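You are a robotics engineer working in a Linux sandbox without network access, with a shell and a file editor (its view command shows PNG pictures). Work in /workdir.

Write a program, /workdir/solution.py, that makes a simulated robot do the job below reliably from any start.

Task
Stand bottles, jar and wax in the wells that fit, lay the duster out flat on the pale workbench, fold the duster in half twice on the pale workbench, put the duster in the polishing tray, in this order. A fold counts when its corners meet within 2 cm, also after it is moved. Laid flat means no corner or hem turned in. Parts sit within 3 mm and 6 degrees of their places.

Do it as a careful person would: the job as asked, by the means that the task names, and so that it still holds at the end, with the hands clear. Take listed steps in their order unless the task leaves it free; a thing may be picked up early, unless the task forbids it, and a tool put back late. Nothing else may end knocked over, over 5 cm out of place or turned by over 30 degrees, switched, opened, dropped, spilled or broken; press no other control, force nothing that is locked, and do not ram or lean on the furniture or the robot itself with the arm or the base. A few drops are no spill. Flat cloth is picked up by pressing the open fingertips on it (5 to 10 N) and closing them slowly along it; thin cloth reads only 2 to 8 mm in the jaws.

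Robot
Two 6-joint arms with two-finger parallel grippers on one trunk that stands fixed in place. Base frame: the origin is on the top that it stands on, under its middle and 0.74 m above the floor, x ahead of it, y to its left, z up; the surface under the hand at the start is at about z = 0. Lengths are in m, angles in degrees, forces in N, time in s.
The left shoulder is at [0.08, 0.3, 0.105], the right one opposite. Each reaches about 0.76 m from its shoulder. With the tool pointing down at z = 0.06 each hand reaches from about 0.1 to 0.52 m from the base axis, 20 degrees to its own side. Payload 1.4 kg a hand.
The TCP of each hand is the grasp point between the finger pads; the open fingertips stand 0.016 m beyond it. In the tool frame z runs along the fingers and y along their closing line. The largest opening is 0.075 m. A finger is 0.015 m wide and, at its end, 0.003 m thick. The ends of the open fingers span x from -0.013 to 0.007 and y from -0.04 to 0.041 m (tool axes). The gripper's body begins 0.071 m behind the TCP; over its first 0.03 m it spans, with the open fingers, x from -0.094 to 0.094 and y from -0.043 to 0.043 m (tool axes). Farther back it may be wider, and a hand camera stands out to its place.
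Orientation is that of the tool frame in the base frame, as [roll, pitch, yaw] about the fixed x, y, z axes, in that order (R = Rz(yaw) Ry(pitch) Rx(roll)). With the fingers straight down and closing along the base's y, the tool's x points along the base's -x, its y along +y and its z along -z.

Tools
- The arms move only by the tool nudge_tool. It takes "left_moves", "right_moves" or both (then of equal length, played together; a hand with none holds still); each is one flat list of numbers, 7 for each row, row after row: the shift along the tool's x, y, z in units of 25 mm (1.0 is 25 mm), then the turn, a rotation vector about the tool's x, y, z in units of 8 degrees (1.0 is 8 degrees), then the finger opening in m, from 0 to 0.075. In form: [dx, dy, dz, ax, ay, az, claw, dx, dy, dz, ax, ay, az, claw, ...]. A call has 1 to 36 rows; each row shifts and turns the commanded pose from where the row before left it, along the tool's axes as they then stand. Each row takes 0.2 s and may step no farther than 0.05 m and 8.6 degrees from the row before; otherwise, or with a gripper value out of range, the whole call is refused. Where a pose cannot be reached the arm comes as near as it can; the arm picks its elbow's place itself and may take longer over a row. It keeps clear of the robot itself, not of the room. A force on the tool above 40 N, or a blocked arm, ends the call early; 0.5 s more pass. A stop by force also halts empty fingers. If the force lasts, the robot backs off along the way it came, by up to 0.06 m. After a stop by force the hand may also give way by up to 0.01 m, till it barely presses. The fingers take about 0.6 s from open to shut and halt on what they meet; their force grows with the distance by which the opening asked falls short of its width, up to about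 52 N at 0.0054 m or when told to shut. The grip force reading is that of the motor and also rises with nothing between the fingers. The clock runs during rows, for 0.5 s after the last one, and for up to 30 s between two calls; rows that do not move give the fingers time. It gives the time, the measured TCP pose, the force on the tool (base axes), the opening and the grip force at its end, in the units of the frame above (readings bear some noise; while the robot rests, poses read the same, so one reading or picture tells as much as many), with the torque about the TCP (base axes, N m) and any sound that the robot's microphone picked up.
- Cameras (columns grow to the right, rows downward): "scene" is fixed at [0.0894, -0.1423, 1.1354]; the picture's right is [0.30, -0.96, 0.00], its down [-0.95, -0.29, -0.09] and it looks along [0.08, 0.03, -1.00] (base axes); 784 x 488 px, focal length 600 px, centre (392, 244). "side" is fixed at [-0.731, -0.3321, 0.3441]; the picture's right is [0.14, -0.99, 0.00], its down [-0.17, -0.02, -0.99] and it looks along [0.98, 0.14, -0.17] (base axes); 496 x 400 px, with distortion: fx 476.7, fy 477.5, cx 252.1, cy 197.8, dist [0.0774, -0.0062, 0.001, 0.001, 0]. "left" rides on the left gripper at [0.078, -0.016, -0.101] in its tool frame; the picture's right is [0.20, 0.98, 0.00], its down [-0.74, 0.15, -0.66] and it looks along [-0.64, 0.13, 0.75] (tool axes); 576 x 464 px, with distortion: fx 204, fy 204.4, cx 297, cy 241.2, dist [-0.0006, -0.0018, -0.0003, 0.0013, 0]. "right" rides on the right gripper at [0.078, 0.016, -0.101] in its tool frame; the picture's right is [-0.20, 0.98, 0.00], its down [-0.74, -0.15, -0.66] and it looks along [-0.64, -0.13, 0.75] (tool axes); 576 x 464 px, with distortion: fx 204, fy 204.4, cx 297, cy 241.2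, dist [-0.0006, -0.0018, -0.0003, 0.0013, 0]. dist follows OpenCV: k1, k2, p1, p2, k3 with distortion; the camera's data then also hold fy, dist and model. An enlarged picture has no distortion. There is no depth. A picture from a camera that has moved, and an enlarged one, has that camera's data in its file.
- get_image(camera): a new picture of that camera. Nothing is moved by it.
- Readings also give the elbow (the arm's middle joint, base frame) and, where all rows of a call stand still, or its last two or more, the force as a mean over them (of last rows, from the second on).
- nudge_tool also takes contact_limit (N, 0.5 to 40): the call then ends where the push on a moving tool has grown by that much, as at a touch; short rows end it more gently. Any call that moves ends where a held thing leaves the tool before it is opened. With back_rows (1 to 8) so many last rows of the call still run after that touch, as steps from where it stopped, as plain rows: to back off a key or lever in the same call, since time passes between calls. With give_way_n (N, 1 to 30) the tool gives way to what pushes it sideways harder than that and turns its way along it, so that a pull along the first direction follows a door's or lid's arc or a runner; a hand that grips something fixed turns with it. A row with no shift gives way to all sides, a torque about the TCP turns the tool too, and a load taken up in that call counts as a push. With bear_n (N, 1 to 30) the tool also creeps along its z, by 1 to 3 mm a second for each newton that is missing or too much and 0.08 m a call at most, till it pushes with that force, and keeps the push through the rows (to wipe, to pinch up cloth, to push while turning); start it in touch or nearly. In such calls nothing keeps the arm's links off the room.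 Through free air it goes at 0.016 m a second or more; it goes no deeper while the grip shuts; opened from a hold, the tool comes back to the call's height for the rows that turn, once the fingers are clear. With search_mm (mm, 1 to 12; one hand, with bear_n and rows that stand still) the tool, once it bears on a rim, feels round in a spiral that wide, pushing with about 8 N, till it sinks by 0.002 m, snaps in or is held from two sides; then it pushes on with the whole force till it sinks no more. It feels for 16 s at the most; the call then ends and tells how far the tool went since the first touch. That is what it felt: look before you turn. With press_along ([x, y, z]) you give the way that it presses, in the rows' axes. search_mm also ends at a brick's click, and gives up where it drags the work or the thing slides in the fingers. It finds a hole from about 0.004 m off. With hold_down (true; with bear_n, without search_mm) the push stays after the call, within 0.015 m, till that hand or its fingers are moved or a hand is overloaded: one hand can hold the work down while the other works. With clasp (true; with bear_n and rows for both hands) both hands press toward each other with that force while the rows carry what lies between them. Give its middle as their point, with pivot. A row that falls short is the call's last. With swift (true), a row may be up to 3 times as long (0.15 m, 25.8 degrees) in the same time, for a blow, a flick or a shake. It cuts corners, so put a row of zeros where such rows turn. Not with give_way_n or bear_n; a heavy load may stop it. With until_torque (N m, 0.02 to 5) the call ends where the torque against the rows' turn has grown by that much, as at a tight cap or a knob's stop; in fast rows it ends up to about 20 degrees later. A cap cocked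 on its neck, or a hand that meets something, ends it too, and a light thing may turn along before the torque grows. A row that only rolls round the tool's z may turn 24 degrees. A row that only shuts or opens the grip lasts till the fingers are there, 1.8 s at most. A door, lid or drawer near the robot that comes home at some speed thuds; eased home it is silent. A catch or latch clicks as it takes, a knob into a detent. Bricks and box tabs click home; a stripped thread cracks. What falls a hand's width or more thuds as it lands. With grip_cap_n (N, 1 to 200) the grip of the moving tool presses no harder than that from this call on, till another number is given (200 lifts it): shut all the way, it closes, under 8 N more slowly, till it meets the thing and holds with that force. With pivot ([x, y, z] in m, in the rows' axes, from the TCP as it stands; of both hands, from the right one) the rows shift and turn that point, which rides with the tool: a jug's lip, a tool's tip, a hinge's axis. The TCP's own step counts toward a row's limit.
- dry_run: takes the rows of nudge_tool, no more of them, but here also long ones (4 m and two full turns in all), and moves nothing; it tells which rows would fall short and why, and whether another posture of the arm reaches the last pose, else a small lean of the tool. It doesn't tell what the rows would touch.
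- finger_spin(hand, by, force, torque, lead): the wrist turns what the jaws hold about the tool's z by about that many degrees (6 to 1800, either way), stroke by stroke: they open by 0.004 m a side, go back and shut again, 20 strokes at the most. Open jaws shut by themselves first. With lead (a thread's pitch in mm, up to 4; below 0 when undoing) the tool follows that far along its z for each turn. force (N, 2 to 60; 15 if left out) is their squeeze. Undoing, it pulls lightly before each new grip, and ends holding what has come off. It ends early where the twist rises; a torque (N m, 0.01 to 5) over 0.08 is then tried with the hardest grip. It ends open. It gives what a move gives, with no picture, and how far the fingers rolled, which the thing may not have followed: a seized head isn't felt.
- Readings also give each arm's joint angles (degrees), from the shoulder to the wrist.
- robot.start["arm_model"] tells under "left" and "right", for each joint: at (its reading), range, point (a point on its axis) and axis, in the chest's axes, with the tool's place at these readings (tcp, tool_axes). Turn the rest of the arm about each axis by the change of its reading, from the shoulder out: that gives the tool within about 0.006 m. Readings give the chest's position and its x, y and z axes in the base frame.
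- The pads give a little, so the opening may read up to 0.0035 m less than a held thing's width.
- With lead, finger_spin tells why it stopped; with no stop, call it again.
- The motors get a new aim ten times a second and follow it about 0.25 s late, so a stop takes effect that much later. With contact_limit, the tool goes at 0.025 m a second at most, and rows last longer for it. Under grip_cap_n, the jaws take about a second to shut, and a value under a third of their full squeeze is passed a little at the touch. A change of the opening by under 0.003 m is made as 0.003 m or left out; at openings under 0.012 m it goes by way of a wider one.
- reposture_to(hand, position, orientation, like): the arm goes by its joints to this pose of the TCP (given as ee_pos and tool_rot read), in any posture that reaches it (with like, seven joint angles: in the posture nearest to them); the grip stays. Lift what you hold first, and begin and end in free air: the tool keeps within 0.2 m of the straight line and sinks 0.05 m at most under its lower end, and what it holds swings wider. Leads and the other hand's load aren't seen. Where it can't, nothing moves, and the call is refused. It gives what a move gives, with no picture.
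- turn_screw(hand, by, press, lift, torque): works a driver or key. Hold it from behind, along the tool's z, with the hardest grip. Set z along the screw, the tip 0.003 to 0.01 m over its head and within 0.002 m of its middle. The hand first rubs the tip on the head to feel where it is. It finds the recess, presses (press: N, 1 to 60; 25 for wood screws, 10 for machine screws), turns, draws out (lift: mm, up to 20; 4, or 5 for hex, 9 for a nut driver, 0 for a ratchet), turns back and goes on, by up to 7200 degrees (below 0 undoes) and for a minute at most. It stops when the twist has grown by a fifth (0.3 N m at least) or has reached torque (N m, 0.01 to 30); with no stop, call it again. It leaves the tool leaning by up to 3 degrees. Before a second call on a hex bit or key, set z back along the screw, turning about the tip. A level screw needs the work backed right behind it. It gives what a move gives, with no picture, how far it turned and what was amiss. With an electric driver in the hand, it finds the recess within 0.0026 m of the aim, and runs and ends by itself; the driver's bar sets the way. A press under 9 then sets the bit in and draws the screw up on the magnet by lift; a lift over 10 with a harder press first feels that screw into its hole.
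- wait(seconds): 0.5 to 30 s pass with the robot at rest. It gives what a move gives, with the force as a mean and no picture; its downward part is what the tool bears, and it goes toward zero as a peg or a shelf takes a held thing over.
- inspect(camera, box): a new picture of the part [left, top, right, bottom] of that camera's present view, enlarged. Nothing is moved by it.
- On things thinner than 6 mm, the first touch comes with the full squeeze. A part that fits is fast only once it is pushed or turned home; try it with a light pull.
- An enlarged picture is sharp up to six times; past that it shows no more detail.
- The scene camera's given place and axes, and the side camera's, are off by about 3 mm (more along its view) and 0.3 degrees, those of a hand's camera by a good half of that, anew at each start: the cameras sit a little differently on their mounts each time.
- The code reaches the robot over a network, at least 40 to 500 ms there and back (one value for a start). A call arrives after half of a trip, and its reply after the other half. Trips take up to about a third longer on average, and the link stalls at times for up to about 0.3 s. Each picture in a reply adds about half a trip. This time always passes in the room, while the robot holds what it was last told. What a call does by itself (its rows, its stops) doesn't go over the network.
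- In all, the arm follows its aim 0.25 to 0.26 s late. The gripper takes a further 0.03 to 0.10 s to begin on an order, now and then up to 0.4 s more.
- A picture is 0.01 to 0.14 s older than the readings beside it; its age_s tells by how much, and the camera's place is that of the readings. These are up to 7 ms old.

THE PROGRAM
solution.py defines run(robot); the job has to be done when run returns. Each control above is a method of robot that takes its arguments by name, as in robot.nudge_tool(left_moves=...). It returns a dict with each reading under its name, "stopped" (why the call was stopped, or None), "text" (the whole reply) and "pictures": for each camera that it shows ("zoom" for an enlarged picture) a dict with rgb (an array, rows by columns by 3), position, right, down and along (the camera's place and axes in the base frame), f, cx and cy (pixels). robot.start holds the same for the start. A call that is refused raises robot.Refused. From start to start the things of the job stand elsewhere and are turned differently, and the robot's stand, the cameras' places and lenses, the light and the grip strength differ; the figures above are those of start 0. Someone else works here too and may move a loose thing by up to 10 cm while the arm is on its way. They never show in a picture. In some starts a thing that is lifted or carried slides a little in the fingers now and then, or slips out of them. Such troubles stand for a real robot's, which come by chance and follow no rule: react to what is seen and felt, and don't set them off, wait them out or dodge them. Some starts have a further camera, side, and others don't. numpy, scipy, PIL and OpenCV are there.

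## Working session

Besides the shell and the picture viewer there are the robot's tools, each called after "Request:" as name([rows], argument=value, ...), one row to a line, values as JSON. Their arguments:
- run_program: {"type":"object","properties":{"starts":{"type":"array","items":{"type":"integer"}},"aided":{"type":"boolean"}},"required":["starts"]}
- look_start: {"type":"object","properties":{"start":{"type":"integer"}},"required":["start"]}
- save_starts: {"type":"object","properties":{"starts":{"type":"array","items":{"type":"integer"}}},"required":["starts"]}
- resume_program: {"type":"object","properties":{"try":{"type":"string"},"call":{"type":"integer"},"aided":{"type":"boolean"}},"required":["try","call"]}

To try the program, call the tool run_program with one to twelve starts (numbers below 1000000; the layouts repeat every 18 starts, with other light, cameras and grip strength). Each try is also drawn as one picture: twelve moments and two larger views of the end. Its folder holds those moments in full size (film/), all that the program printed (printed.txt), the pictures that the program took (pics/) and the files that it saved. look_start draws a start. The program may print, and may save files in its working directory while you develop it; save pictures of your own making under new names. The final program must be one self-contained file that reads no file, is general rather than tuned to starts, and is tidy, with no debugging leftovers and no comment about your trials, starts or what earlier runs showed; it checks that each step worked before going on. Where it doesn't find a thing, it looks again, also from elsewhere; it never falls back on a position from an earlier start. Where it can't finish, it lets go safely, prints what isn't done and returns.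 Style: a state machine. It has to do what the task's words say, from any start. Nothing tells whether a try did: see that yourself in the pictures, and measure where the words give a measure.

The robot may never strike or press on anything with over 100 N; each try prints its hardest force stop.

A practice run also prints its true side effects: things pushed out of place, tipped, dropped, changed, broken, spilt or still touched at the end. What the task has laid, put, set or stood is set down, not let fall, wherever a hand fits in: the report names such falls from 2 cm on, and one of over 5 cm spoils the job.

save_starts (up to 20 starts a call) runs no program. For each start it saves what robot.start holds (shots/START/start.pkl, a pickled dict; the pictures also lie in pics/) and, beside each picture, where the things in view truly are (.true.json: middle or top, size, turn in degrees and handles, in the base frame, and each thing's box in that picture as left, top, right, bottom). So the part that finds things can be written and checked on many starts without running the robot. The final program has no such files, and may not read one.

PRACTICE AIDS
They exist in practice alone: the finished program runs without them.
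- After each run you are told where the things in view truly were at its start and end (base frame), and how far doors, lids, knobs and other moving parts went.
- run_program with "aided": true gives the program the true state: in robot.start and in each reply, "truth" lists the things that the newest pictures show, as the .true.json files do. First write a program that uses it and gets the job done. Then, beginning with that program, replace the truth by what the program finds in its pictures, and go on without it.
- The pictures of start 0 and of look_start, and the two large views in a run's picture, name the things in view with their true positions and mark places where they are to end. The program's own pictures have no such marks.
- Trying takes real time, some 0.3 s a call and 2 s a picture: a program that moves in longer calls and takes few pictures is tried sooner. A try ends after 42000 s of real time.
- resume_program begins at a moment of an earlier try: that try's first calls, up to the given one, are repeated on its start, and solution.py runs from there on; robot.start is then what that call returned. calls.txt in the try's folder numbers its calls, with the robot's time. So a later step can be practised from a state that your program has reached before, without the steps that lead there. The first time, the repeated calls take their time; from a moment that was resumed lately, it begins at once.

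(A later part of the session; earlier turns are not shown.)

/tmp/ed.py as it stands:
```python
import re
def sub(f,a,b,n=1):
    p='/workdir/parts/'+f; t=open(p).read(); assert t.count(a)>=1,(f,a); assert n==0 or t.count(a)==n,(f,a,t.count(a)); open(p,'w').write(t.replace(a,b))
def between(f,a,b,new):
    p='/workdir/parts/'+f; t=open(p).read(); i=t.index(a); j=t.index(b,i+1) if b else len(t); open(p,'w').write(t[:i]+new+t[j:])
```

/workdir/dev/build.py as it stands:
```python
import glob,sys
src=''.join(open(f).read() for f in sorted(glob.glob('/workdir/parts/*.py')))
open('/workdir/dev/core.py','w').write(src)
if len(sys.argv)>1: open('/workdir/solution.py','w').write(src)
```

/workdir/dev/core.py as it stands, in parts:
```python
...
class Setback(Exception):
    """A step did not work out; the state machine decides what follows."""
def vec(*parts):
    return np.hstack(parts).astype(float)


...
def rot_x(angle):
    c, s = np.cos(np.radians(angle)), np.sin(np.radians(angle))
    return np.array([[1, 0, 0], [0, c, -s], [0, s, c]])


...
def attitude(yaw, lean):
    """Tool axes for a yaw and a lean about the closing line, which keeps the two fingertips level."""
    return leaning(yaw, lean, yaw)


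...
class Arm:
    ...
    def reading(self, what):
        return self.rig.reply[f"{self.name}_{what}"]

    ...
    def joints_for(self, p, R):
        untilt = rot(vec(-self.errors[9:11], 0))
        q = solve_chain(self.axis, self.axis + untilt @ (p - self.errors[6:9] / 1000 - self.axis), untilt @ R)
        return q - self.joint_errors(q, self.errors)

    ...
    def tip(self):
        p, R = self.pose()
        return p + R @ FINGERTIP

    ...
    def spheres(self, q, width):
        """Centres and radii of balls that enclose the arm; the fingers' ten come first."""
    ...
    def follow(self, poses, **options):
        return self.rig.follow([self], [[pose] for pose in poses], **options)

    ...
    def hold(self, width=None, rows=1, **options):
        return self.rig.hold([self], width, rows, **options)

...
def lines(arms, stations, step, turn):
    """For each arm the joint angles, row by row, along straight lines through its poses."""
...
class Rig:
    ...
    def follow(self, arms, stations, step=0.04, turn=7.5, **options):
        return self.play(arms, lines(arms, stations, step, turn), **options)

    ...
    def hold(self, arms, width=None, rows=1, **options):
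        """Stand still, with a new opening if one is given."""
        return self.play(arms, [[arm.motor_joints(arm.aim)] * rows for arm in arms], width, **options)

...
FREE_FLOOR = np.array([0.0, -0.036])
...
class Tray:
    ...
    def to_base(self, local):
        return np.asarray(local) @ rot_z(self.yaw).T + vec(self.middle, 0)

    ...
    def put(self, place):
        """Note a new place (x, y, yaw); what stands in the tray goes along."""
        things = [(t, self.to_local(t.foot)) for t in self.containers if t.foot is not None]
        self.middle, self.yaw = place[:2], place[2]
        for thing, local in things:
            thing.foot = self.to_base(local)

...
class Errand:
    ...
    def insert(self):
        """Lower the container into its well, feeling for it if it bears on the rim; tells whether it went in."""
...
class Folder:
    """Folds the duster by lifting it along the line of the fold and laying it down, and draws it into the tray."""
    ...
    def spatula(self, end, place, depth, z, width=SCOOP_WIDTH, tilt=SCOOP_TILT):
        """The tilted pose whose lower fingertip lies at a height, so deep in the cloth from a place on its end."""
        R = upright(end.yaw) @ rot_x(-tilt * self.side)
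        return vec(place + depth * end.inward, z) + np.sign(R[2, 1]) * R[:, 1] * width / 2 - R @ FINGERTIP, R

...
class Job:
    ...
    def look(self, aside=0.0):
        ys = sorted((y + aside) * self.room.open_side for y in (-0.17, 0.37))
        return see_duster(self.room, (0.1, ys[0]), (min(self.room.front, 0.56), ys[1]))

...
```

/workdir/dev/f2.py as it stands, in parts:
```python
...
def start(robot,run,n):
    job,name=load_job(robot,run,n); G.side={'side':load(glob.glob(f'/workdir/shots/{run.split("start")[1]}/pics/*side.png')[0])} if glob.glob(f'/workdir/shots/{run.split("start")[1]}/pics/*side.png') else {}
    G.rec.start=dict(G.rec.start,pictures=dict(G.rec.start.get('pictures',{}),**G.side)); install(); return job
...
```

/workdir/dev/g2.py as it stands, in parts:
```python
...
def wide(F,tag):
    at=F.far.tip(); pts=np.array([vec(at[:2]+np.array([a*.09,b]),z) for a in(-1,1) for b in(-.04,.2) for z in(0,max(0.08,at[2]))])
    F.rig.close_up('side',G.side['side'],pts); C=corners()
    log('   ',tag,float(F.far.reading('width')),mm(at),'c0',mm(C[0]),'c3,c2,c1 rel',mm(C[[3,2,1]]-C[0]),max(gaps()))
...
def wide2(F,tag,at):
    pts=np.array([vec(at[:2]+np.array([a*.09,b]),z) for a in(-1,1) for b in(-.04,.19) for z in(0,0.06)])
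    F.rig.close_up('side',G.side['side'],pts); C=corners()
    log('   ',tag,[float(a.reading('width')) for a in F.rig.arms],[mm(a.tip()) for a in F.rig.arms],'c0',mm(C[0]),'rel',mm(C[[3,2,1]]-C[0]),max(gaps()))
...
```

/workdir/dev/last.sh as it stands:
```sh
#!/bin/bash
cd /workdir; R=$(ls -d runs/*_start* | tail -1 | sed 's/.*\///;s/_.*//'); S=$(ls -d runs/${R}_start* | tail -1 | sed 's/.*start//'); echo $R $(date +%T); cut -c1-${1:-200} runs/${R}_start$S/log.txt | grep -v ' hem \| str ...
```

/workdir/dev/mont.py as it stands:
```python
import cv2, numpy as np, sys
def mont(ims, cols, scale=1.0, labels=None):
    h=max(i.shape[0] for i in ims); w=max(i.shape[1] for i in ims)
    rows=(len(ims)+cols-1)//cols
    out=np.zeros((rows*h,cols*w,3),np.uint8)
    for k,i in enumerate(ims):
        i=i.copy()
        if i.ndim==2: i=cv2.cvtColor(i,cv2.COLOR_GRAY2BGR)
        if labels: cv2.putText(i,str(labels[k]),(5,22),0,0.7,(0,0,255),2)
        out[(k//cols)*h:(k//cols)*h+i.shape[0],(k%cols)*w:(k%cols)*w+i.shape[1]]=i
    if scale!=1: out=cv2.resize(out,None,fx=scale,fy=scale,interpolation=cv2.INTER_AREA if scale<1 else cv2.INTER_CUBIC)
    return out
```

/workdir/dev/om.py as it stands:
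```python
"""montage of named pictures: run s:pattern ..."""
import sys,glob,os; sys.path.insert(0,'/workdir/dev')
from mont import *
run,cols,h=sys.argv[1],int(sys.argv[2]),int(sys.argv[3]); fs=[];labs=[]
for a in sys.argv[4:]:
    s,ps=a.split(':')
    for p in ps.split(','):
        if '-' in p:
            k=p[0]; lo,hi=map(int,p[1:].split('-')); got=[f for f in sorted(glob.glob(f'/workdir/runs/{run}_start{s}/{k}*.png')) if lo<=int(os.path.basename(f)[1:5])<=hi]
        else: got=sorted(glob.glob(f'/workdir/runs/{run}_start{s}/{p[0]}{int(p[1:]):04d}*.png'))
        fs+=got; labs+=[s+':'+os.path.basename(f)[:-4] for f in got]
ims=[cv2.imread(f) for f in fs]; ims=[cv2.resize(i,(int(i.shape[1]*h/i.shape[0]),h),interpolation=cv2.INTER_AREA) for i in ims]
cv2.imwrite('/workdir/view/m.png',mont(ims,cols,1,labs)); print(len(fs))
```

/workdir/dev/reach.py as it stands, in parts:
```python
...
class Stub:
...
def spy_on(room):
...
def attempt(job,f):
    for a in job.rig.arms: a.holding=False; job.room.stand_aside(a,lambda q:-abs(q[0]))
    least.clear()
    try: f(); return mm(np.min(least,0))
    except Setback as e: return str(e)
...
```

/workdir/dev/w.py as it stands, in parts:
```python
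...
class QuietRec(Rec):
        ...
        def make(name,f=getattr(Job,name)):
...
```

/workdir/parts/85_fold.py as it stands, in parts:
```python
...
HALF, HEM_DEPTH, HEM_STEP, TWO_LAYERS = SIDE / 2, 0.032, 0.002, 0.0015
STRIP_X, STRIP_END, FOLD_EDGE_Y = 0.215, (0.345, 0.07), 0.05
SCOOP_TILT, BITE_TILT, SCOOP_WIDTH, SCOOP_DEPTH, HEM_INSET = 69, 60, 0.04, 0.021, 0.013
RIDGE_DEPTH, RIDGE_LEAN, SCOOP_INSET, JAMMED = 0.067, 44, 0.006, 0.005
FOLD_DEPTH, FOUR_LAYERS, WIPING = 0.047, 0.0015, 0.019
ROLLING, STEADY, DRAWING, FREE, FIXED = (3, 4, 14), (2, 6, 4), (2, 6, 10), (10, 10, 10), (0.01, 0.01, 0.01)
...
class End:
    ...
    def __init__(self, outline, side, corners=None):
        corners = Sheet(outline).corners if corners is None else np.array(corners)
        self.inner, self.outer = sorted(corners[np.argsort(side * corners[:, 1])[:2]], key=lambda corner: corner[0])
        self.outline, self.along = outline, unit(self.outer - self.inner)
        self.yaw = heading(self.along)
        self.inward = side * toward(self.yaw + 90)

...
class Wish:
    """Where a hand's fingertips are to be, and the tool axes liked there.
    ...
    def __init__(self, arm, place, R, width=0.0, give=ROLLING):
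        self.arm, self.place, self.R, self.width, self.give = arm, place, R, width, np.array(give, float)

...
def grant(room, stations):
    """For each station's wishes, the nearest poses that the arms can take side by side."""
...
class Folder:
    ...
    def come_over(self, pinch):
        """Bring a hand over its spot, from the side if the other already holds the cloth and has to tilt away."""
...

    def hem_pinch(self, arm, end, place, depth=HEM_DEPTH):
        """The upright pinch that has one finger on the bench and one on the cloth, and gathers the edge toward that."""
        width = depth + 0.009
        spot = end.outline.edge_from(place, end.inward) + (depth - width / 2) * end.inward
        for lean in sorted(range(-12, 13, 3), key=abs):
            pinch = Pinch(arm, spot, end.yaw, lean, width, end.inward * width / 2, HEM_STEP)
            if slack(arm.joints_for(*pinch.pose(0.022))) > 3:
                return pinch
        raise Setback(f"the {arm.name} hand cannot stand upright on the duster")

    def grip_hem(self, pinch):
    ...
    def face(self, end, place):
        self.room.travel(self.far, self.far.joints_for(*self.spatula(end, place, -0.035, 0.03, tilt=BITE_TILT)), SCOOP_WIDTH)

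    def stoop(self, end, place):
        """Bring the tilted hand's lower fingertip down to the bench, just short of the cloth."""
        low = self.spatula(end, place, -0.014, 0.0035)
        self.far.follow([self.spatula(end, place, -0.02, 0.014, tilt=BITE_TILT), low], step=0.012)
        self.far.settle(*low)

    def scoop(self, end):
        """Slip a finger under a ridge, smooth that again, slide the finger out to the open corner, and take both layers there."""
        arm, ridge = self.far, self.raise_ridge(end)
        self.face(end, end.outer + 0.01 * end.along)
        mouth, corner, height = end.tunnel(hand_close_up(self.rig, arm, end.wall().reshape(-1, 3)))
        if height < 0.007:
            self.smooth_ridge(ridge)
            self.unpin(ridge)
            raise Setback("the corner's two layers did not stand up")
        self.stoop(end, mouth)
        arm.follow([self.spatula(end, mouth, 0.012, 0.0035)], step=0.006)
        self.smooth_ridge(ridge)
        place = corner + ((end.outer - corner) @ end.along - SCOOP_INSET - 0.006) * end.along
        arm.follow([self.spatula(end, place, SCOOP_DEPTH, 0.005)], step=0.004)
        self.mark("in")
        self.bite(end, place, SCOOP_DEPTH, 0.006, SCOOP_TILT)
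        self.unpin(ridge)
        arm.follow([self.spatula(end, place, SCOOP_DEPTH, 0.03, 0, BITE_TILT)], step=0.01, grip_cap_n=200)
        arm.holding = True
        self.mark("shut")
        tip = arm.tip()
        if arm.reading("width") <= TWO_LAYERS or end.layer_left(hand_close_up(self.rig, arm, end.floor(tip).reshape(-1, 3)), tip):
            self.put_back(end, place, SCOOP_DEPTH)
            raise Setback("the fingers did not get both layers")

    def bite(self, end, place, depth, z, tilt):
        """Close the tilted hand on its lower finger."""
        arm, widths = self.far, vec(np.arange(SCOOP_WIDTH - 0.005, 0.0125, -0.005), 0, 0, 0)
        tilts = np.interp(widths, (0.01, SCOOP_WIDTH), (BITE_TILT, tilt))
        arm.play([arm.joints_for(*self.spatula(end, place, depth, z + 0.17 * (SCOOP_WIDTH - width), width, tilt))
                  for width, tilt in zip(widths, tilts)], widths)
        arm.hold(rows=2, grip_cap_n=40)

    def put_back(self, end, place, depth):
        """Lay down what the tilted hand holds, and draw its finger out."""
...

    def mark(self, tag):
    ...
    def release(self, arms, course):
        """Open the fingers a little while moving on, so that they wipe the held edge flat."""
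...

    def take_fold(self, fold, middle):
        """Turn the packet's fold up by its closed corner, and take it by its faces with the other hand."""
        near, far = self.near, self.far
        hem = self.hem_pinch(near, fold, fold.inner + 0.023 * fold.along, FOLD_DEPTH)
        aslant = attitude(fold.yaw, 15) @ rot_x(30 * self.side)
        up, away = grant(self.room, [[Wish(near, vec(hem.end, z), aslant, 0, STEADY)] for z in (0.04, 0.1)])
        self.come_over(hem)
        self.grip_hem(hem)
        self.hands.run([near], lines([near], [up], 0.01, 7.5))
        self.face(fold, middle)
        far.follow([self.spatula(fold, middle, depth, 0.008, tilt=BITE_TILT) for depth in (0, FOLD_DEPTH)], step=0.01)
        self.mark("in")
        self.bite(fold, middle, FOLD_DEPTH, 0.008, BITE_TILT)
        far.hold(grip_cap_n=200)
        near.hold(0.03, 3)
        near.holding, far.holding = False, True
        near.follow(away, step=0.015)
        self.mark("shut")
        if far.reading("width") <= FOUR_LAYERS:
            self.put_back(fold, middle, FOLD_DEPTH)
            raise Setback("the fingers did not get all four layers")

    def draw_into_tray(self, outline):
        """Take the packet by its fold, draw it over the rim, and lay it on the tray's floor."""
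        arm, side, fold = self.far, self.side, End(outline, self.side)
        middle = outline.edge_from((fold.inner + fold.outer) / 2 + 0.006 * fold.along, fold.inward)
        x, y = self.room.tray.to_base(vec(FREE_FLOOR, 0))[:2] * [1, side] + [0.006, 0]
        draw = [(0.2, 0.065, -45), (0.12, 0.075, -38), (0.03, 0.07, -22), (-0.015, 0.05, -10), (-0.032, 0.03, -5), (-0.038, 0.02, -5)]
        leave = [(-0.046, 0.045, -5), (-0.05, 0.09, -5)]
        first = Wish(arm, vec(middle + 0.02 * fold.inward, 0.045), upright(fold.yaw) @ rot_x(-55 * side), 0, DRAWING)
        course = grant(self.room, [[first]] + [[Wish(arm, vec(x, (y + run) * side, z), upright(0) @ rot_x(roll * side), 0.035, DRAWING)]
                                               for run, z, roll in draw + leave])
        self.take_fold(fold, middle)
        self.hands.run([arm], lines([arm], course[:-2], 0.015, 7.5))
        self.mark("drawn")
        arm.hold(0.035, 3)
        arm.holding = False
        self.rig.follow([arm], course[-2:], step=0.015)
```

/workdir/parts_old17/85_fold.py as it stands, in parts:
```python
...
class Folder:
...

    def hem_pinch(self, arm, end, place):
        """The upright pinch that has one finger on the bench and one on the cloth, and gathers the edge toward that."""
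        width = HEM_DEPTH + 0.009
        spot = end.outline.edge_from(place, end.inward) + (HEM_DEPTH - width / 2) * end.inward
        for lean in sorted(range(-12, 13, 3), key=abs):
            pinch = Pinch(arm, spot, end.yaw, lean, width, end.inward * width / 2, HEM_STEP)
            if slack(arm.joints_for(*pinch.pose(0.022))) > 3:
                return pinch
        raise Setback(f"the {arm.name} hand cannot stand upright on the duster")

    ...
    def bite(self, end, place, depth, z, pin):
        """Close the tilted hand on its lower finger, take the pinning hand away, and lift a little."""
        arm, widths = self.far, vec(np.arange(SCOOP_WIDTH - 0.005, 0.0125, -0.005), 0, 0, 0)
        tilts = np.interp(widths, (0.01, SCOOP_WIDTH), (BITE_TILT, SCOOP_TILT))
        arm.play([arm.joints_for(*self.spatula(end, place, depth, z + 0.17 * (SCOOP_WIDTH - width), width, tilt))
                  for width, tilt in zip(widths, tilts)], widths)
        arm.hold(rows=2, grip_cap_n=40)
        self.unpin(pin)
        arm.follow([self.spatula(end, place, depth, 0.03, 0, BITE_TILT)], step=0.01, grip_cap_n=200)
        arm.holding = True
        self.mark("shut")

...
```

Request:
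resume_program(try="117_start9", call=400, aided=true)

```text
start 9: the program ran to its end; ended at 812 s after 37 calls; force stops 0; side effects: none; picture: runs/141_start9/film.png
truly, at the start (base frame, m): polishing tray middle [0.243, -0.012, 0.014], turned 29.0 degrees; shellac bottle middle [0.284, 0.028, 0.054], turned 29.0 degrees; oil bottle middle [0.244, -0.119, 0.046], turned 29.0 degrees; pumice jar middle [0.323, -0.065, 0.034], turned 29.0 degrees; wax stick middle [0.201, -0.029, 0.044], turned 29.0 degrees; duster middle [0.294, 0.571, 0.017], its own corners [[0.241, 0.458, 0.001], [0.215, 0.587, 0.001], [0.411, 0.645, 0.001], [0.406, 0.59, 0.001]], 27% lying open; pale workbench top [0.16, 0.345, 0.0], turned -90.0 degrees; polishing tray top [0.26, -0.043, 0.006], turned 29.0 degrees
truly, at the end (base frame, m): polishing tray middle [0.279, -0.295, 0.014], turned 90.0 degrees; shellac bottle middle [0.162, -0.38, 0.054], turned 61.0 degrees; oil bottle middle [0.162, -0.325, 0.046], turned 78.0 degrees; pumice jar middle [0.162, -0.265, 0.034], turned 86.0 degrees; wax stick middle [0.162, -0.205, 0.044], turned 97.0 degrees; duster middle [0.311, -0.263, 0.01], its own corners [[0.407, -0.194, 0.007], [0.395, -0.197, 0.019], [0.405, -0.186, 0.008], [0.406, -0.196, 0.008]], 24% lying open; pale workbench top [0.16, 0.345, 0.0], turned -90.0 degrees; polishing tray top [0.315, -0.295, 0.006], turned 90.0 degrees
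```

```bash
cd /workdir; dev/last.sh 200 v405-470 4 200
```

```text
141 22:19:47
402 see [[401,170,1],[391,162,13],[399,175,3],[401,165,2]] 0.27 top 0.018 share 0.25 [175,179,175,173] stray 4 [3,3,4,1] whole 1 [17, 5, 5, 18, 15, 10]
412     gripped [0.0029, 0.0186] ['[234,44,10]', '[517,-217,300]'] c0 [401,163,1] rel [[-1,-5,1],[-3,5,2],[-12,-9,12]] 19
414     lifted [0.0029, 0.0186] ['[234,46,35]', '[517,-217,300]'] c0 [400,152,1] rel [[-1,-5,1],[-2,5,2],[-12,-8,12]] 19
419     in [0.0029, 0.0397] ['[234,46,35]', '[306,38,26]'] c0 [400,152,1] rel [[-1,-5,1],[-2,5,2],[-12,-8,12]] 19
421   laid [0.0029, 0.0397] ['[234,45,18]', '[306,38,26]'] [[401,152,1],[388,144,13],[398,157,2],[399,147,2]] [19, 5, 5, 19, 15, 10]
423   released [0.0186, 0.0397] ['[207,22,21]', '[306,38,26]'] [[401,153,1],[388,145,13],[398,158,3],[399,147,2]] [19, 6, 6, 19, 15, 11]
424     wiped [0.0186, 0.0397] ['[207,22,21]', '[306,38,26]'] c0 [401,153,1] rel [[-2,-6,1],[-3,5,2],[-13,-8,12]] 19
426     free [0.0186, 0.0397] ['[188,24,85]', '[306,38,26]'] c0 [401,153,1] rel [[-2,-6,1],[-3,5,2],[-13,-8,12]] 19
428     deep [0.0186, 0.0397] ['[188,24,85]', '[309,61,25]'] c0 [400,158,1] rel [[-1,-5,1],[-2,5,2],[-13,-8,12]] 19
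432     bit [0.0186, 0.0019] ['[188,24,85]', '[310,53,15]'] c0 [400,161,1] rel [[-1,-5,1],[-3,5,2],[-13,-7,12]] 19
434     drawn 0.0022 [325,-328,24] c0 [407,-194,7] c3,c2,c1 rel [[-1,-2,1],[-2,7,1],[-12,-3,12]] 17
437     end 0.0352 [324,-342,90] c0 [407,-194,7] c3,c2,c1 rel [[-1,-2,1],[-2,8,1],[-12,-3,12]] 18
13
```

View /workdir/view/m.png

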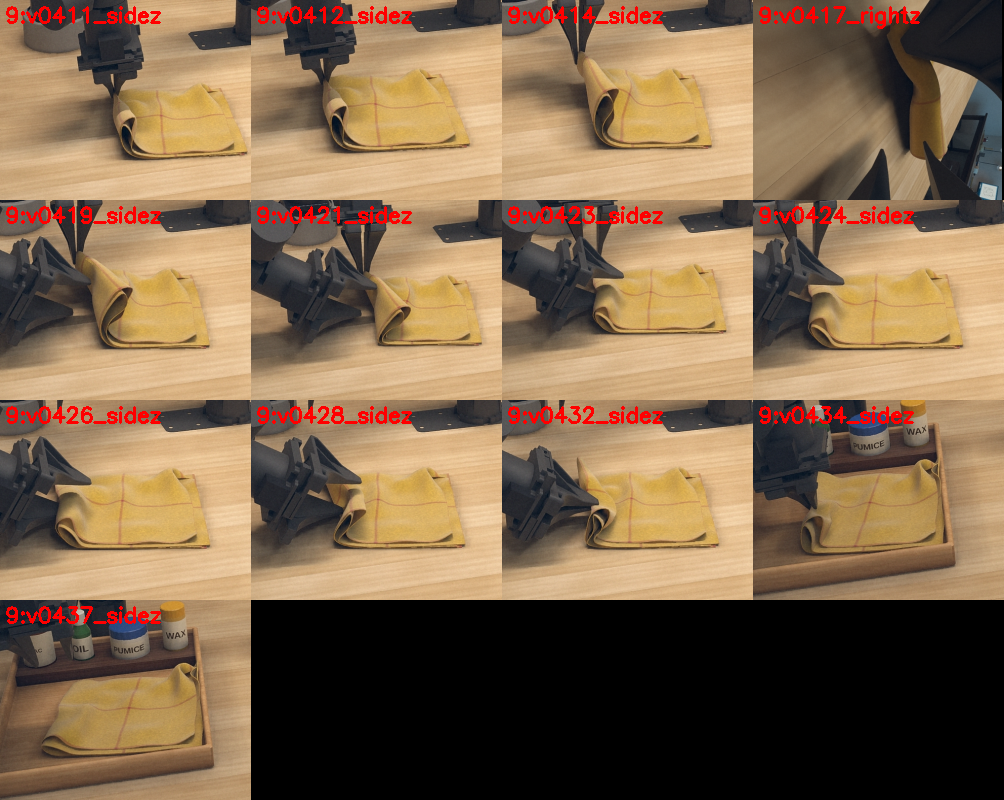

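```bash
cd /workdir; cat > /tmp/t.py <<'E'
from reach import *
job,fake=make(9); room=job.room; s=room.open_side; job.folder=F=Folder(job.hands)
def pair(a,b):
    d=np.linalg.norm(a[0][:,None]-b[0],axis=2)-a[1][:,None]-b[1]; i,j=np.unravel_index(d.argmin(),d.shape); return int(1000*d.min()),int(i),int(j)
x=0.315
o=Stub(vec(x,s*(FOLD_EDGE_Y+.089)),(.178,.178),0); fold=End(o,s)
for off in(0.006,0.016):
  mid=(fold.inner+fold.outer)/2+off*fold.along
  for tilt in(60,69):
   fb=F.far.spheres(F.far.joints_for(*F.spatula(fold,mid,0.026,0.005,0.04,tilt=tilt)),0.04)
   for z in(0.014,0.025):
      out=[]
      for roll,lean in((0,0),(0,12),(0,20),(0,28),(10,12),(10,20)):
        R=attitude(0,lean)@rot_x(roll*s); tip=vec(fold.inner+0.032*fold.inward+0.016*fold.along,z)
        q=F.near.joints_for(tip-R@FINGERTIP,R); out.append(pair(F.near.spheres(q,0.019),fb))
      print(off,tilt,z,out)
E
dev/py /tmp/t.py
```

```text
0.006 60 0.014 [(-18, 8, 5), (1, 8, 5), (14, 8, 5), (28, 8, 5), (7, 8, 5), (19, 8, 5)]
0.006 60 0.025 [(-10, 8, 5), (8, 8, 5), (22, 8, 5), (32, 10, 14), (14, 8, 5), (26, 8, 5)]
0.006 69 0.014 [(-9, 8, 5), (7, 8, 5), (19, 8, 5), (32, 8, 5), (15, 8, 5), (26, 8, 5)]
0.006 69 0.025 [(-2, 8, 5), (14, 8, 5), (27, 8, 5), (39, 8, 5), (22, 8, 5), (33, 8, 5)]
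0.016 60 0.014 [(-10, 8, 5), (9, 8, 5), (23, 8, 5), (33, 10, 14), (14, 8, 5), (27, 8, 5)]
0.016 60 0.025 [(-4, 8, 5), (15, 8, 5), (29, 8, 5), (35, 10, 14), (20, 8, 5), (33, 8, 5)]
0.016 69 0.014 [(-3, 8, 5), (14, 8, 5), (27, 8, 5), (40, 8, 5), (21, 8, 5), (33, 8, 5)]
0.016 69 0.025 [(1, 8, 5), (20, 8, 5), (33, 8, 5), (46, 8, 5), (27, 8, 5), (39, 8, 5)]
```

```bash
cd /workdir; cp -r parts parts_old18; python3 - <<'E'
import sys; sys.path.insert(0,'/workdir/dev')
from ed import *
f='85_fold.py'
between(f,"    def take_fold(","    def draw_into_tray(",'''    def take_fold(self, fold, middle):
        """Stand the packet's fold up by its closed corner, let it fall on the other hand's finger, and take it by its faces."""
        near, far = self.near, self.far
        hem = self.hem_pinch(near, fold, fold.inner + 0.018 * fold.along)
        up, *leave = grant(self.room, [[Wish(near, vec(hem.end - back * fold.along - out * fold.inward, z), attitude(fold.yaw, 21), WIPING, STEADY)]
                                       for back, out, z in ((0, 0, 0.027), (0.03, 0.02, 0.027), (0.06, 0.01, 0.06), (0.05, -0.04, 0.1))])
        self.come_over(hem)
        self.grip_hem(hem)
        self.hands.run([near], lines([near], [up], 0.01, 7.5))
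        self.face(fold, middle)
        self.stoop(fold, middle)
        far.follow([self.spatula(fold, middle, FOLD_DEPTH, 0.005)], step=0.008)
        self.mark("in")
        self.release([near], leave)
        self.bite(fold, middle, FOLD_DEPTH)
        far.hold(grip_cap_n=200)
        far.holding = True
        self.mark("shut")
        if far.reading("width") <= TWO_LAYERS:
            self.put_back(fold, middle, FOLD_DEPTH)
            raise Setback("the fingers did not get the fold")

''')
sub(f,"FOLD_DEPTH, FOUR_LAYERS, WIPING = 0.047, 0.0015, 0.019","FOLD_DEPTH, WIPING = 0.028, 0.019")
sub(f,"self.bite(end, place, SCOOP_DEPTH, 0.006, SCOOP_TILT)","self.bite(end, place, SCOOP_DEPTH)")
sub(f,"def bite(self, end, place, depth, z, tilt):","def bite(self, end, place, depth):")
sub(f,"(BITE_TILT, tilt))","(BITE_TILT, SCOOP_TILT))")
sub(f,"depth, z + 0.17 *","depth, 0.006 + 0.17 *")
sub(f,"def hem_pinch(self, arm, end, place, depth=HEM_DEPTH):","def hem_pinch(self, arm, end, place):")
sub(f,"width = depth + 0.009","width = HEM_DEPTH + 0.009")
sub(f,"(depth - width / 2) * end.inward","(HEM_DEPTH - width / 2) * end.inward")
sub(f,"/ 2 + 0.006 * fold.along","/ 2 + 0.01 * fold.along")
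sub(f,"* [1, side] + [0.006, 0]","* [1, side] + [0.01, 0]")
sub(f,"(-0.015, 0.05, -10), (-0.032, 0.03, -5), (-0.038, 0.02, -5)]","(-0.022, 0.05, -10), (-0.045, 0.03, -5), (-0.052, 0.02, -5)]")
sub(f,"leave = [(-0.046, 0.045, -5), (-0.05, 0.09, -5)]","leave = [(-0.06, 0.045, -5), (-0.062, 0.09, -5)]")
E
python3 dev/build.py; cat > /tmp/t.py <<'E'
from reach import *
for st in(9,0):
  for yaw in(90,-90):
    job,fake=make(st); room=job.room; s=room.open_side; job.tray.put(vec(0.28,-0.285*s,yaw)); job.folder=F=Folder(job.hands); fake.thick=0.0026
    spy_on(room); gx=job.tray.to_base(vec(FREE_FLOOR,0))[0]
    print(st,yaw,[attempt(job,lambda:F.draw_into_tray(Stub(vec(gx+dx,s*(FOLD_EDGE_Y+.089+dy)),(.178,.178),turn))) for dx,dy,turn in ((0,0,0),(.015,.015,6),(-.015,-.015,-6),(-.015,.015,6),(.015,-.015,-6))])
E
dev/py /tmp/t.py
cat > solution.py <<'E'
import sys; sys.path.insert(0,'/workdir/dev')
from w import *
import f2,g2,g3
def run(robot):
    job=f2.start(robot,'117_start9',400); job.folder.__init__(job.hands); F=job.folder
    Folder.mark=lambda F,tag: g2.wide2(F,tag,F.far.tip())
    F.draw_into_tray(job.look()); g2.wide(F,'end')
E
```

```text
9 90 ['[56,12,34,10]', '[52,12,34,10]', '[53,12,34,10]', '[56,12,34,10]', '[56,12,34,10]']
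9 -90 ['[35,12,34,9]', '[35,12,34,9]', '[35,12,34,9]', '[35,12,34,6]', '[35,12,34,10]']
0 90 ['[49,12,34,10]', '[49,12,34,10]', '[49,12,34,10]', '[51,12,34,10]', '[45,12,34,9]']
0 -90 ['[31,12,34,9]', '[31,12,34,10]', '[31,12,19,10]', '[31,12,34,7]', '[23,12,34,9]']
```

Request:
resume_program(try="117_start9", call=400, aided=true)

```text
start 9: the program ran to its end; ended at 812 s after 29 calls; force stops 0; side effects: none; picture: runs/142_start9/film.png
truly, at the start (base frame, m): polishing tray middle [0.243, -0.012, 0.014], turned 29.0 degrees; shellac bottle middle [0.284, 0.028, 0.054], turned 29.0 degrees; oil bottle middle [0.244, -0.119, 0.046], turned 29.0 degrees; pumice jar middle [0.323, -0.065, 0.034], turned 29.0 degrees; wax stick middle [0.201, -0.029, 0.044], turned 29.0 degrees; duster middle [0.294, 0.571, 0.017], its own corners [[0.241, 0.458, 0.001], [0.215, 0.587, 0.001], [0.411, 0.645, 0.001], [0.406, 0.59, 0.001]], 27% lying open; pale workbench top [0.16, 0.345, 0.0], turned -90.0 degrees; polishing tray top [0.26, -0.043, 0.006], turned 29.0 degrees
truly, at the end (base frame, m): polishing tray middle [0.279, -0.295, 0.014], turned 90.0 degrees; shellac bottle middle [0.162, -0.38, 0.054], turned 61.0 degrees; oil bottle middle [0.162, -0.325, 0.046], turned 78.0 degrees; pumice jar middle [0.162, -0.265, 0.034], turned 86.0 degrees; wax stick middle [0.162, -0.205, 0.044], turned 97.0 degrees; duster middle [0.316, -0.287, 0.009], its own corners [[0.411, -0.214, 0.007], [0.399, -0.217, 0.018], [0.408, -0.208, 0.008], [0.41, -0.218, 0.008]], 26% lying open; pale workbench top [0.16, 0.345, 0.0], turned -90.0 degrees; polishing tray top [0.315, -0.295, 0.006], turned 90.0 degrees
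```

```bash
cd /workdir; dev/last.sh 200 v405-470 4 200
```

```text
142 22:24:16
402 see [[401,170,1],[391,162,13],[399,175,3],[401,165,2]] 0.27 top 0.018 share 0.25 [175,179,175,173] stray 4 [3,3,4,1] whole 1 [17, 5, 5, 18, 15, 10]
417     in [0.0026, 0.0397] ['[233,47,23]', '[310,39,24]'] c0 [402,162,1] rel [[-1,-6,1],[-2,5,2],[-12,-8,12]] 19
418   laid [0.0026, 0.0397] ['[233,47,23]', '[310,39,24]'] [[402,162,1],[390,154,13],[400,167,3],[401,156,2]] [18, 5, 6, 19, 15, 11]
420   released [0.0195, 0.0397] ['[187,89,95]', '[310,39,24]'] [[402,163,1],[390,155,13],[400,167,3],[401,157,2]] [18, 4, 6, 18, 15, 10]
424     shut [0.0195, 0.0029] ['[187,89,95]', '[311,33,13]'] c0 [402,162,1] rel [[-1,-5,1],[-2,5,2],[-12,-7,12]] 18
426     drawn [0.0195, 0.0029] ['[187,89,95]', '[330,-343,19]'] c0 [411,-214,7] rel [[-1,-4,1],[-3,6,1],[-12,-3,11]] 16
429     end 0.0349 [331,-354,87] c0 [411,-214,7] c3,c2,c1 rel [[-1,-4,1],[-3,6,1],[-12,-3,11]] 16
7
```

View /workdir/view/m.png

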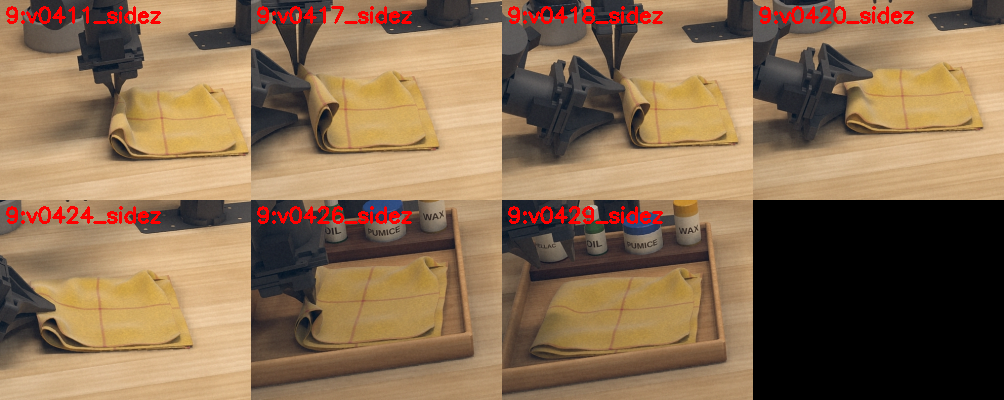

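```bash
cd /workdir; cat dev/sq.py dev/om.py; python3 dev/sq.py 120 18,19,20,21,23,25,26,28,32,35,40,48 | cut -c1-420
```

```text
"""compact sequence of the cloth stages"""
import sys,re
run=sys.argv[1]
for s in sys.argv[2].split(','):
    out=[]; last=None
    for l in open(f'/workdir/runs/{run}_start{s}/log.txt'):
        m=re.match(r'(\d+) see (\S+) (\S+) top (\S+) share (\S+) (\S+) stray (\d+) \S+ whole (\d) (.*)',l)
        if m:
            C=eval(m[2]); g=eval(m[9]); t=f"{m[1]}:{m[5][1:] if m[5][0]=='0' else m[5]}"
            if float(m[5])>0.9: t+=f"{m[6]}s{m[7]}z{max(c[2] for c in C)}"
            elif state in('fold_again',): t+=f"{m[6]}s{m[7]}g{sorted(g)[:2]}".replace(' ','')
            elif state in('bring_tray','stow_duster','return_tray'): t+=f"{m[6]}s{m[7]}g{max(g)}"
            if m[8]=='0': t+='(part)'
            if t.split(':',1)[1]!=last: out.append(t)
            last=t.split(':',1)[1]
        m=re.match(r'\d+ == (\w+)',l)
        if m:
            state=m[1]
            if state not in('spread_duster','stand_containers','survey','calibrate'): out.append('<'+state.split('_')[0]+('2' if state=='fold_again' else '')+'>')
        m=re.match(r'\d+ +(inward|outward) (True|False)? ?span (\S+)',l)
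        if m: out.append({'True':'G','False':'i',None:'O'}[m[2]]+m[3][2:4])
        if re.match(r'\d+ toss',l): out.append('T')
        if re.match(r'\d+ wipe',l): out.append('W')
        m=re.search(r"XX \w+\('(.*?)'\)",l)
        if m and state!='stand_containers': out.append('X('+' '.join(m[1].split()[1:4])+')')
    print('##',s,' '.join(out))
"""montage of named pictures: run s:pattern ..."""
import sys,glob,os; sys.path.insert(0,'/workdir/dev')
from mont import *
run,cols,h=sys.argv[1],int(sys.argv[2]),int(sys.argv[3]); fs=[];labs=[]
for a in sys.argv[4:]:
    s,ps=a.split(':')
    for p in ps.split(','):
        if '-' in p:
            k=p[0]; lo,hi=map(int,p[1:].split('-')); got=[f for f in sorted(glob.glob(f'/workdir/runs/{run}_start{s}/{k}*.png')) if lo<=int(os.path.basename(f)[1:5])<=hi]
        else: got=sorted(glob.glob(f'/workdir/runs/{run}_start{s}/{p[0]}{int(p[1:]):04d}*.png'))
        fs+=got; labs+=[s+':'+os.path.basename(f)[:-4] for f in got]
ims=[cv2.imread(f) for f in fs]; ims=[cv2.resize(i,(int(i.shape[1]*h/i.shape[0]),h),interpolation=cv2.INTER_AREA) for i in ims]
cv2.imwrite('/workdir/view/m.png',mont(ims,cols,1,labs)); print(len(fs))
## 18 <park> <fetch> 209:.17 T 224:.21 i12 248:.25 i17 275:.52 i23 299:.59 i26 322:.57 i23 345:.58 i23 370:.79 O31 392:.66 G34 416:.95[355,349,347,338]s18z12 O33 440:.70 G33 462:.96[353,349,348,344]s24z9 W W O33
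## 19 <park> <fetch> 200:.23 T 216:.28 X(pinch took no) 236:.33 i25 262:.72 i23 285:.66 i34 309:.74 X(pinch took no) O33 347:.42 X(pinch took no) X(pinch took no) 383:.41 X(pinch took no) 402:.42 G33 435:.99[353,350,352,353]s4z5 <fold> <fold2> 453:.50[174,356,176,354]s4g[4,4] <fold2> 464:.49[172,352,178,348]s4g[4,4] <fold2> 473:.49[172,357,177,343]s7g[4,4] 474:.49 i34 497:.75 X(pinch took no) 516:.72 G33 549:.89 G34
## 20 <park> <fetch> 194:.27 T 209:.24 G29 235:.41 X(free way for) i24 263:.83 O34 286:.66(part) G33 312:1.00[356,351,355,356]s4z1 <fold> 313:1.00[357,351,354,356]s4z1 <fold2> 330:.50[359,178,355,173]s5g[1,6] <fold2> 341:.50[176,352,176,354]s3g[1,6] <stow> 391:.25[175,178,181,176]s3g21 <stow> 399:.25[174,178,181,175]s3g21 X(fingers did not) <stow> 428:.25[166,179,184,174]s9g27 X(fingers did not) <stow> 455:.25[174,16
## 21 <park> <fetch> 209:.11 T 226:.30 G31 257:.94[319,352,358,346]s25z1 X(pinch took no) 277:.94[334,349,351,344]s7z1 O34 298:.72 G33 324:.99[352,351,354,351]s5z1 <fold> <fold2> 342:.50[355,176,352,176]s4g[1,2] <fold2> 350:.49[353,175,350,178]s4g[2,2] <stow> 402:.25[177,174,174,176]s3g26 <stow> 411:.25[178,174,173,176]s4g25 <return> 439:.23[165,171,162,176]s8g23 <park> <fetch> 442:.22 T 460:.31 i13 483:.36 i18
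## 23 <park> <fetch> 199:.13 T X(free way for) <fetch> T 220:.26 X(pinch took no) i30 264:.45 X(free way for) i26 291:.75 O34 313:.44 G31 346:.98[352,352,352,347]s5z2 <fold> 347:.98[352,352,351,347]s5z2 <fold2> 363:.49[171,354,171,353]s5g[11,36] <fold2> 374:.46[173,341,176,314]s9g[11,34] 375:.46 G35 410:.56 G34 442:.58 i33 465:.88 G34 X(pinch took no)
## 25 <park> <fetch> 190:.15 T 207:.19 G29 233:.90 i27 257:.74 X(pinch took no) 276:.73 O28 300:.59 X(pinch took no) 318:.58 G28 344:.83 O32 366:.49 G32 391:.93[354,327,344,345]s17z12 W 404:.95[354,340,345,341]s14z12 W 417:.95[354,340,344,342]s14z12 W 428:.95[353,340,345,341]s14z12 O34 451:.73 G34 477:.98[347,351,350,353]s9z10 <fold> 478:.98[347,351,350,353]s8z10 <fold2> 495:.50[176,357,173,353]s5g[6,8] <fold2> 506:.
## 26 <park> <fetch> 197:.18 T 215:.26 i23 242:.64 i21 266:.65 X(pinch took no) 288:.66 i28 313:.80 O34 335:.61 G33 360:.98[352,355,351,348]s6z4 <fold> <fold2> 378:.50[356,173,357,177]s4g[2,9] <fold2> 387:.49[352,171,354,178]s5g[3,9] X(fingers did not) <fold2> 419:.49[172,354,177,356]s5g[2,7] <fold2> 427:.49[172,350,178,355]s5g[3,8] <stow> 476:.25[177,176,181,175]s4g8 <stow> 486:.25[175,177,180,176]s4g9 <return> 513:
## 28 <park> <fetch> 210:.17(part) T X(pinch took no) <fetch> 229:.19(part) T X(pinch took no) <fetch> 248:.20(part) T 263:.31 G30 292:.72 i24 316:.71 i26 341:.75 O30 363:.65 G29 389:.93[346,355,355,320]s24z1 W 399:.97[350,350,352,352]s33z1 G28 423:.98[350,350,355,351]s7z8 <fold> 424:.98[350,350,356,351]s7z8 <fold2> 442:.50[179,353,174,356]s5g[4,6] <fold2> 453:.50[178,351,177,353]s6g[5,7] X(fingers did not) <fold2> 4
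## 32 <park> <fetch> 223:.23 T 241:.16 i21 267:.27 i26 G28 314:.87 G26 341:.96[338,347,354,351]s16z20 W 350:.96[339,346,353,352]s7z16 O33 372:.77 G33 396:.97[353,349,347,353]s7z11 <fold> 397:.97[352,348,347,353]s7z11 <fold2> 414:.49[352,172,354,173]s5g[4,8] <fold2> 426:.45[352,187,346,145]s23g[5,8] 431:.45 G33 457:.52 i34 481:.89 O34 504:.76 G34
## 35 <park> <fetch> 190:.16 T 208:.25 i20 232:.24 i31 260:.48 i30 286:.82 G34 O33 334:.72 G32 358:.91[343,335,352,322]s13z3 O33 380:.71 G33 404:.97[344,350,351,352]s5z5 O32 426:.72 G32 451:.93[344,355,353,322]s15z4 G30 478:.95[341,353,353,339]s8z4 W 492:.96[345,355,351,338]s5z4 G28
## 40 <park> <fetch> 218:.08 T 233:.26 i17 257:.54 X(pinch took no) 276:.55 X(pinch took no) 296:.57 i28 321:.50 X(pinch took no) 341:.49 X(pinch took no) G34 385:.59 i34 407:.89 G34 431:.96[351,346,350,343]s10z4 W W O30 479:.69 G32 502:.98[354,356,350,344]s5z5 G30 531:.85 G27
## 48 <park> <fetch> 190:.15 T 205:.21 G31 235:.29 G27 260:.76 O34 282:.67 G33 307:.93[347,354,351,317]s8z3 O32 328:.74 G33 353:.89 G30 378:.94[341,350,347,341]s18z1 W W G33 431:.97[353,351,344,353]s15z3 W W G33 478:.97[353,351,343,353]s15z3 W 490:.97[353,351,343,353]s14z3 W O32 525:.73 G33
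```

```bash
cd /workdir; grep -h -B4 "pinch took no" runs/120_*/log.txt | grep -E "undo|take " | cut -c1-150 | head -50; grep -h "widths" runs/120_*/log.txt | grep -oE "0\.[0-9]+" | sort | uniq -c
```

```text
216 take [('l', '[326,223]', -104, 0, 'c3:35'), ('r', '[276,-26]', 75, 5, 'c1:14')]
231   XX Setback('a pinch took no cloth') < clamp < take < step < spread_duster
309 take [('l', '[228,196]', -89, 0, 'c2:37'), ('r', '[229,-130]', 90, 0, 'c1:36')]
320   XX Setback('a pinch took no cloth') < clamp < take < step < spread_duster
347 take [('l', '[358,196]', -91, 0, 'c2:31'), ('r', '[348,-125]', 88, 0, 'c1:33')]
361   XX Setback('a pinch took no cloth') < clamp < take < step < spread_duster
366 take [('l', '[361,198]', -97, 0, 'c2:33'), ('r', '[320,-122]', 82, 0, 'c1:33')]
378   XX Setback('a pinch took no cloth') < clamp < take < step < spread_duster
383 take [('l', '[367,198]', -103, 0, 'c2:35'), ('r', '[288,-114]', 76, 0, 'c1:32')]
397   XX Setback('a pinch took no cloth') < clamp < take < step < spread_duster
497 take [('l', '[421,188]', -89, 0, 'c2:52'), ('r', '[426,-136]', 90, -5, 'c1:53')]
511   XX Setback('a pinch took no cloth') < clamp < take < step < spread_duster
257 take [('l', '[164,170]', -2, 0, 'c0:40'), ('r', '[474,161]', 42, 40, 'c3:48')]
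272   XX Setback('a pinch took no cloth') < clamp < take < step < spread_duster
220 take [('l', '[320,187]', -92, 0, 'c3:28'), ('r', '[312,-27]', 87, 20, 'c1:24')]
235   XX Setback('a pinch took no cloth') < clamp < take < step < spread_duster
497 take [('l', '[147,187]', 1, 10, 'c2:41'), ('r', '[420,198]', 46, 40, 'c3:47')]
511   XX Setback('a pinch took no cloth') < clamp < take < step < spread_duster
257 take [('l', '[474,126]', -97, 15, 'c3:47'), ('r', '[436,-154]', 82, 5, 'c0:47')]
271   XX Setback('a pinch took no cloth') < clamp < take < step < spread_duster
300 take [('l', '[387,186]', -97, 0, 'c1:34'), ('r', '[356,-63]', 82, 5, 'c0:27')]
313   XX Setback('a pinch took no cloth') < clamp < take < step < spread_duster
266 take [('l', '[202,-57]', 2, 0, 'c2:45'), ('r', '[483,-73]', 92, 30, 'c1:34')]
283   XX Setback('a pinch took no cloth') < clamp < take < step < spread_duster
210 take [('l', '[262,600]', 56, 0, 'c1:48')]
222   XX Setback('a pinch took no cloth') < clamp < take < toss < fetch_duster
229 take [('l', '[270,586]', 53, 0, 'c1:63')]
241   XX Setback('a pinch took no cloth') < clamp < take < toss < fetch_duster
257 take [('l', '[454,120]', -83, 10, 'c0:75'), ('r', '[477,-59]', 96, 20, 'c1:30')]
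271   XX Setback('a pinch took no cloth') < clamp < take < step < spread_duster
276 take [('l', '[451,126]', -91, 25, 'c0:82'), ('r', '[208,95]', -1, 0, 'c3:57')]
291   XX Setback('a pinch took no cloth') < clamp < take < step < spread_duster
321 take [('l', '[211,175]', -87, 0, 'c3:15'), ('r', '[224,-134]', 92, 0, 'c1:94')]
336   XX Setback('a pinch took no cloth') < clamp < take < step < spread_duster
341 take [('l', '[210,172]', -90, 0, 'c3:16'), ('r', '[210,-143]', 89, 0, 'c1:77')]
354   XX Setback('a pinch took no cloth') < clamp < take < step < spread_duster
      2 0.0015
      4 0.0016
     34 0.0017
     30 0.0018
     36 0.0019
     72 0.002
      3 0.0021
     12 0.0022
      5 0.0023
      4 0.0024
      3 0.0025
      2 0.0026
      3 0.0027
      3 0.0029
      1 0.003
      2 0.0031
      1 0.0032
      1 0.0034
      1 0.0035
      1 0.0037
      1 0.0043
      1 0.0064
      1 0.0095
      1 0.0129
```

```bash
cd /workdir; python3 dev/om.py 120 6 230 18:o392,o416,o440,o462 35:o334,o358,o426,o451 48:o282,o307,o328,o353 25:o366,o391 40:o479,o502,o531 21:o298
```

```text
18
```

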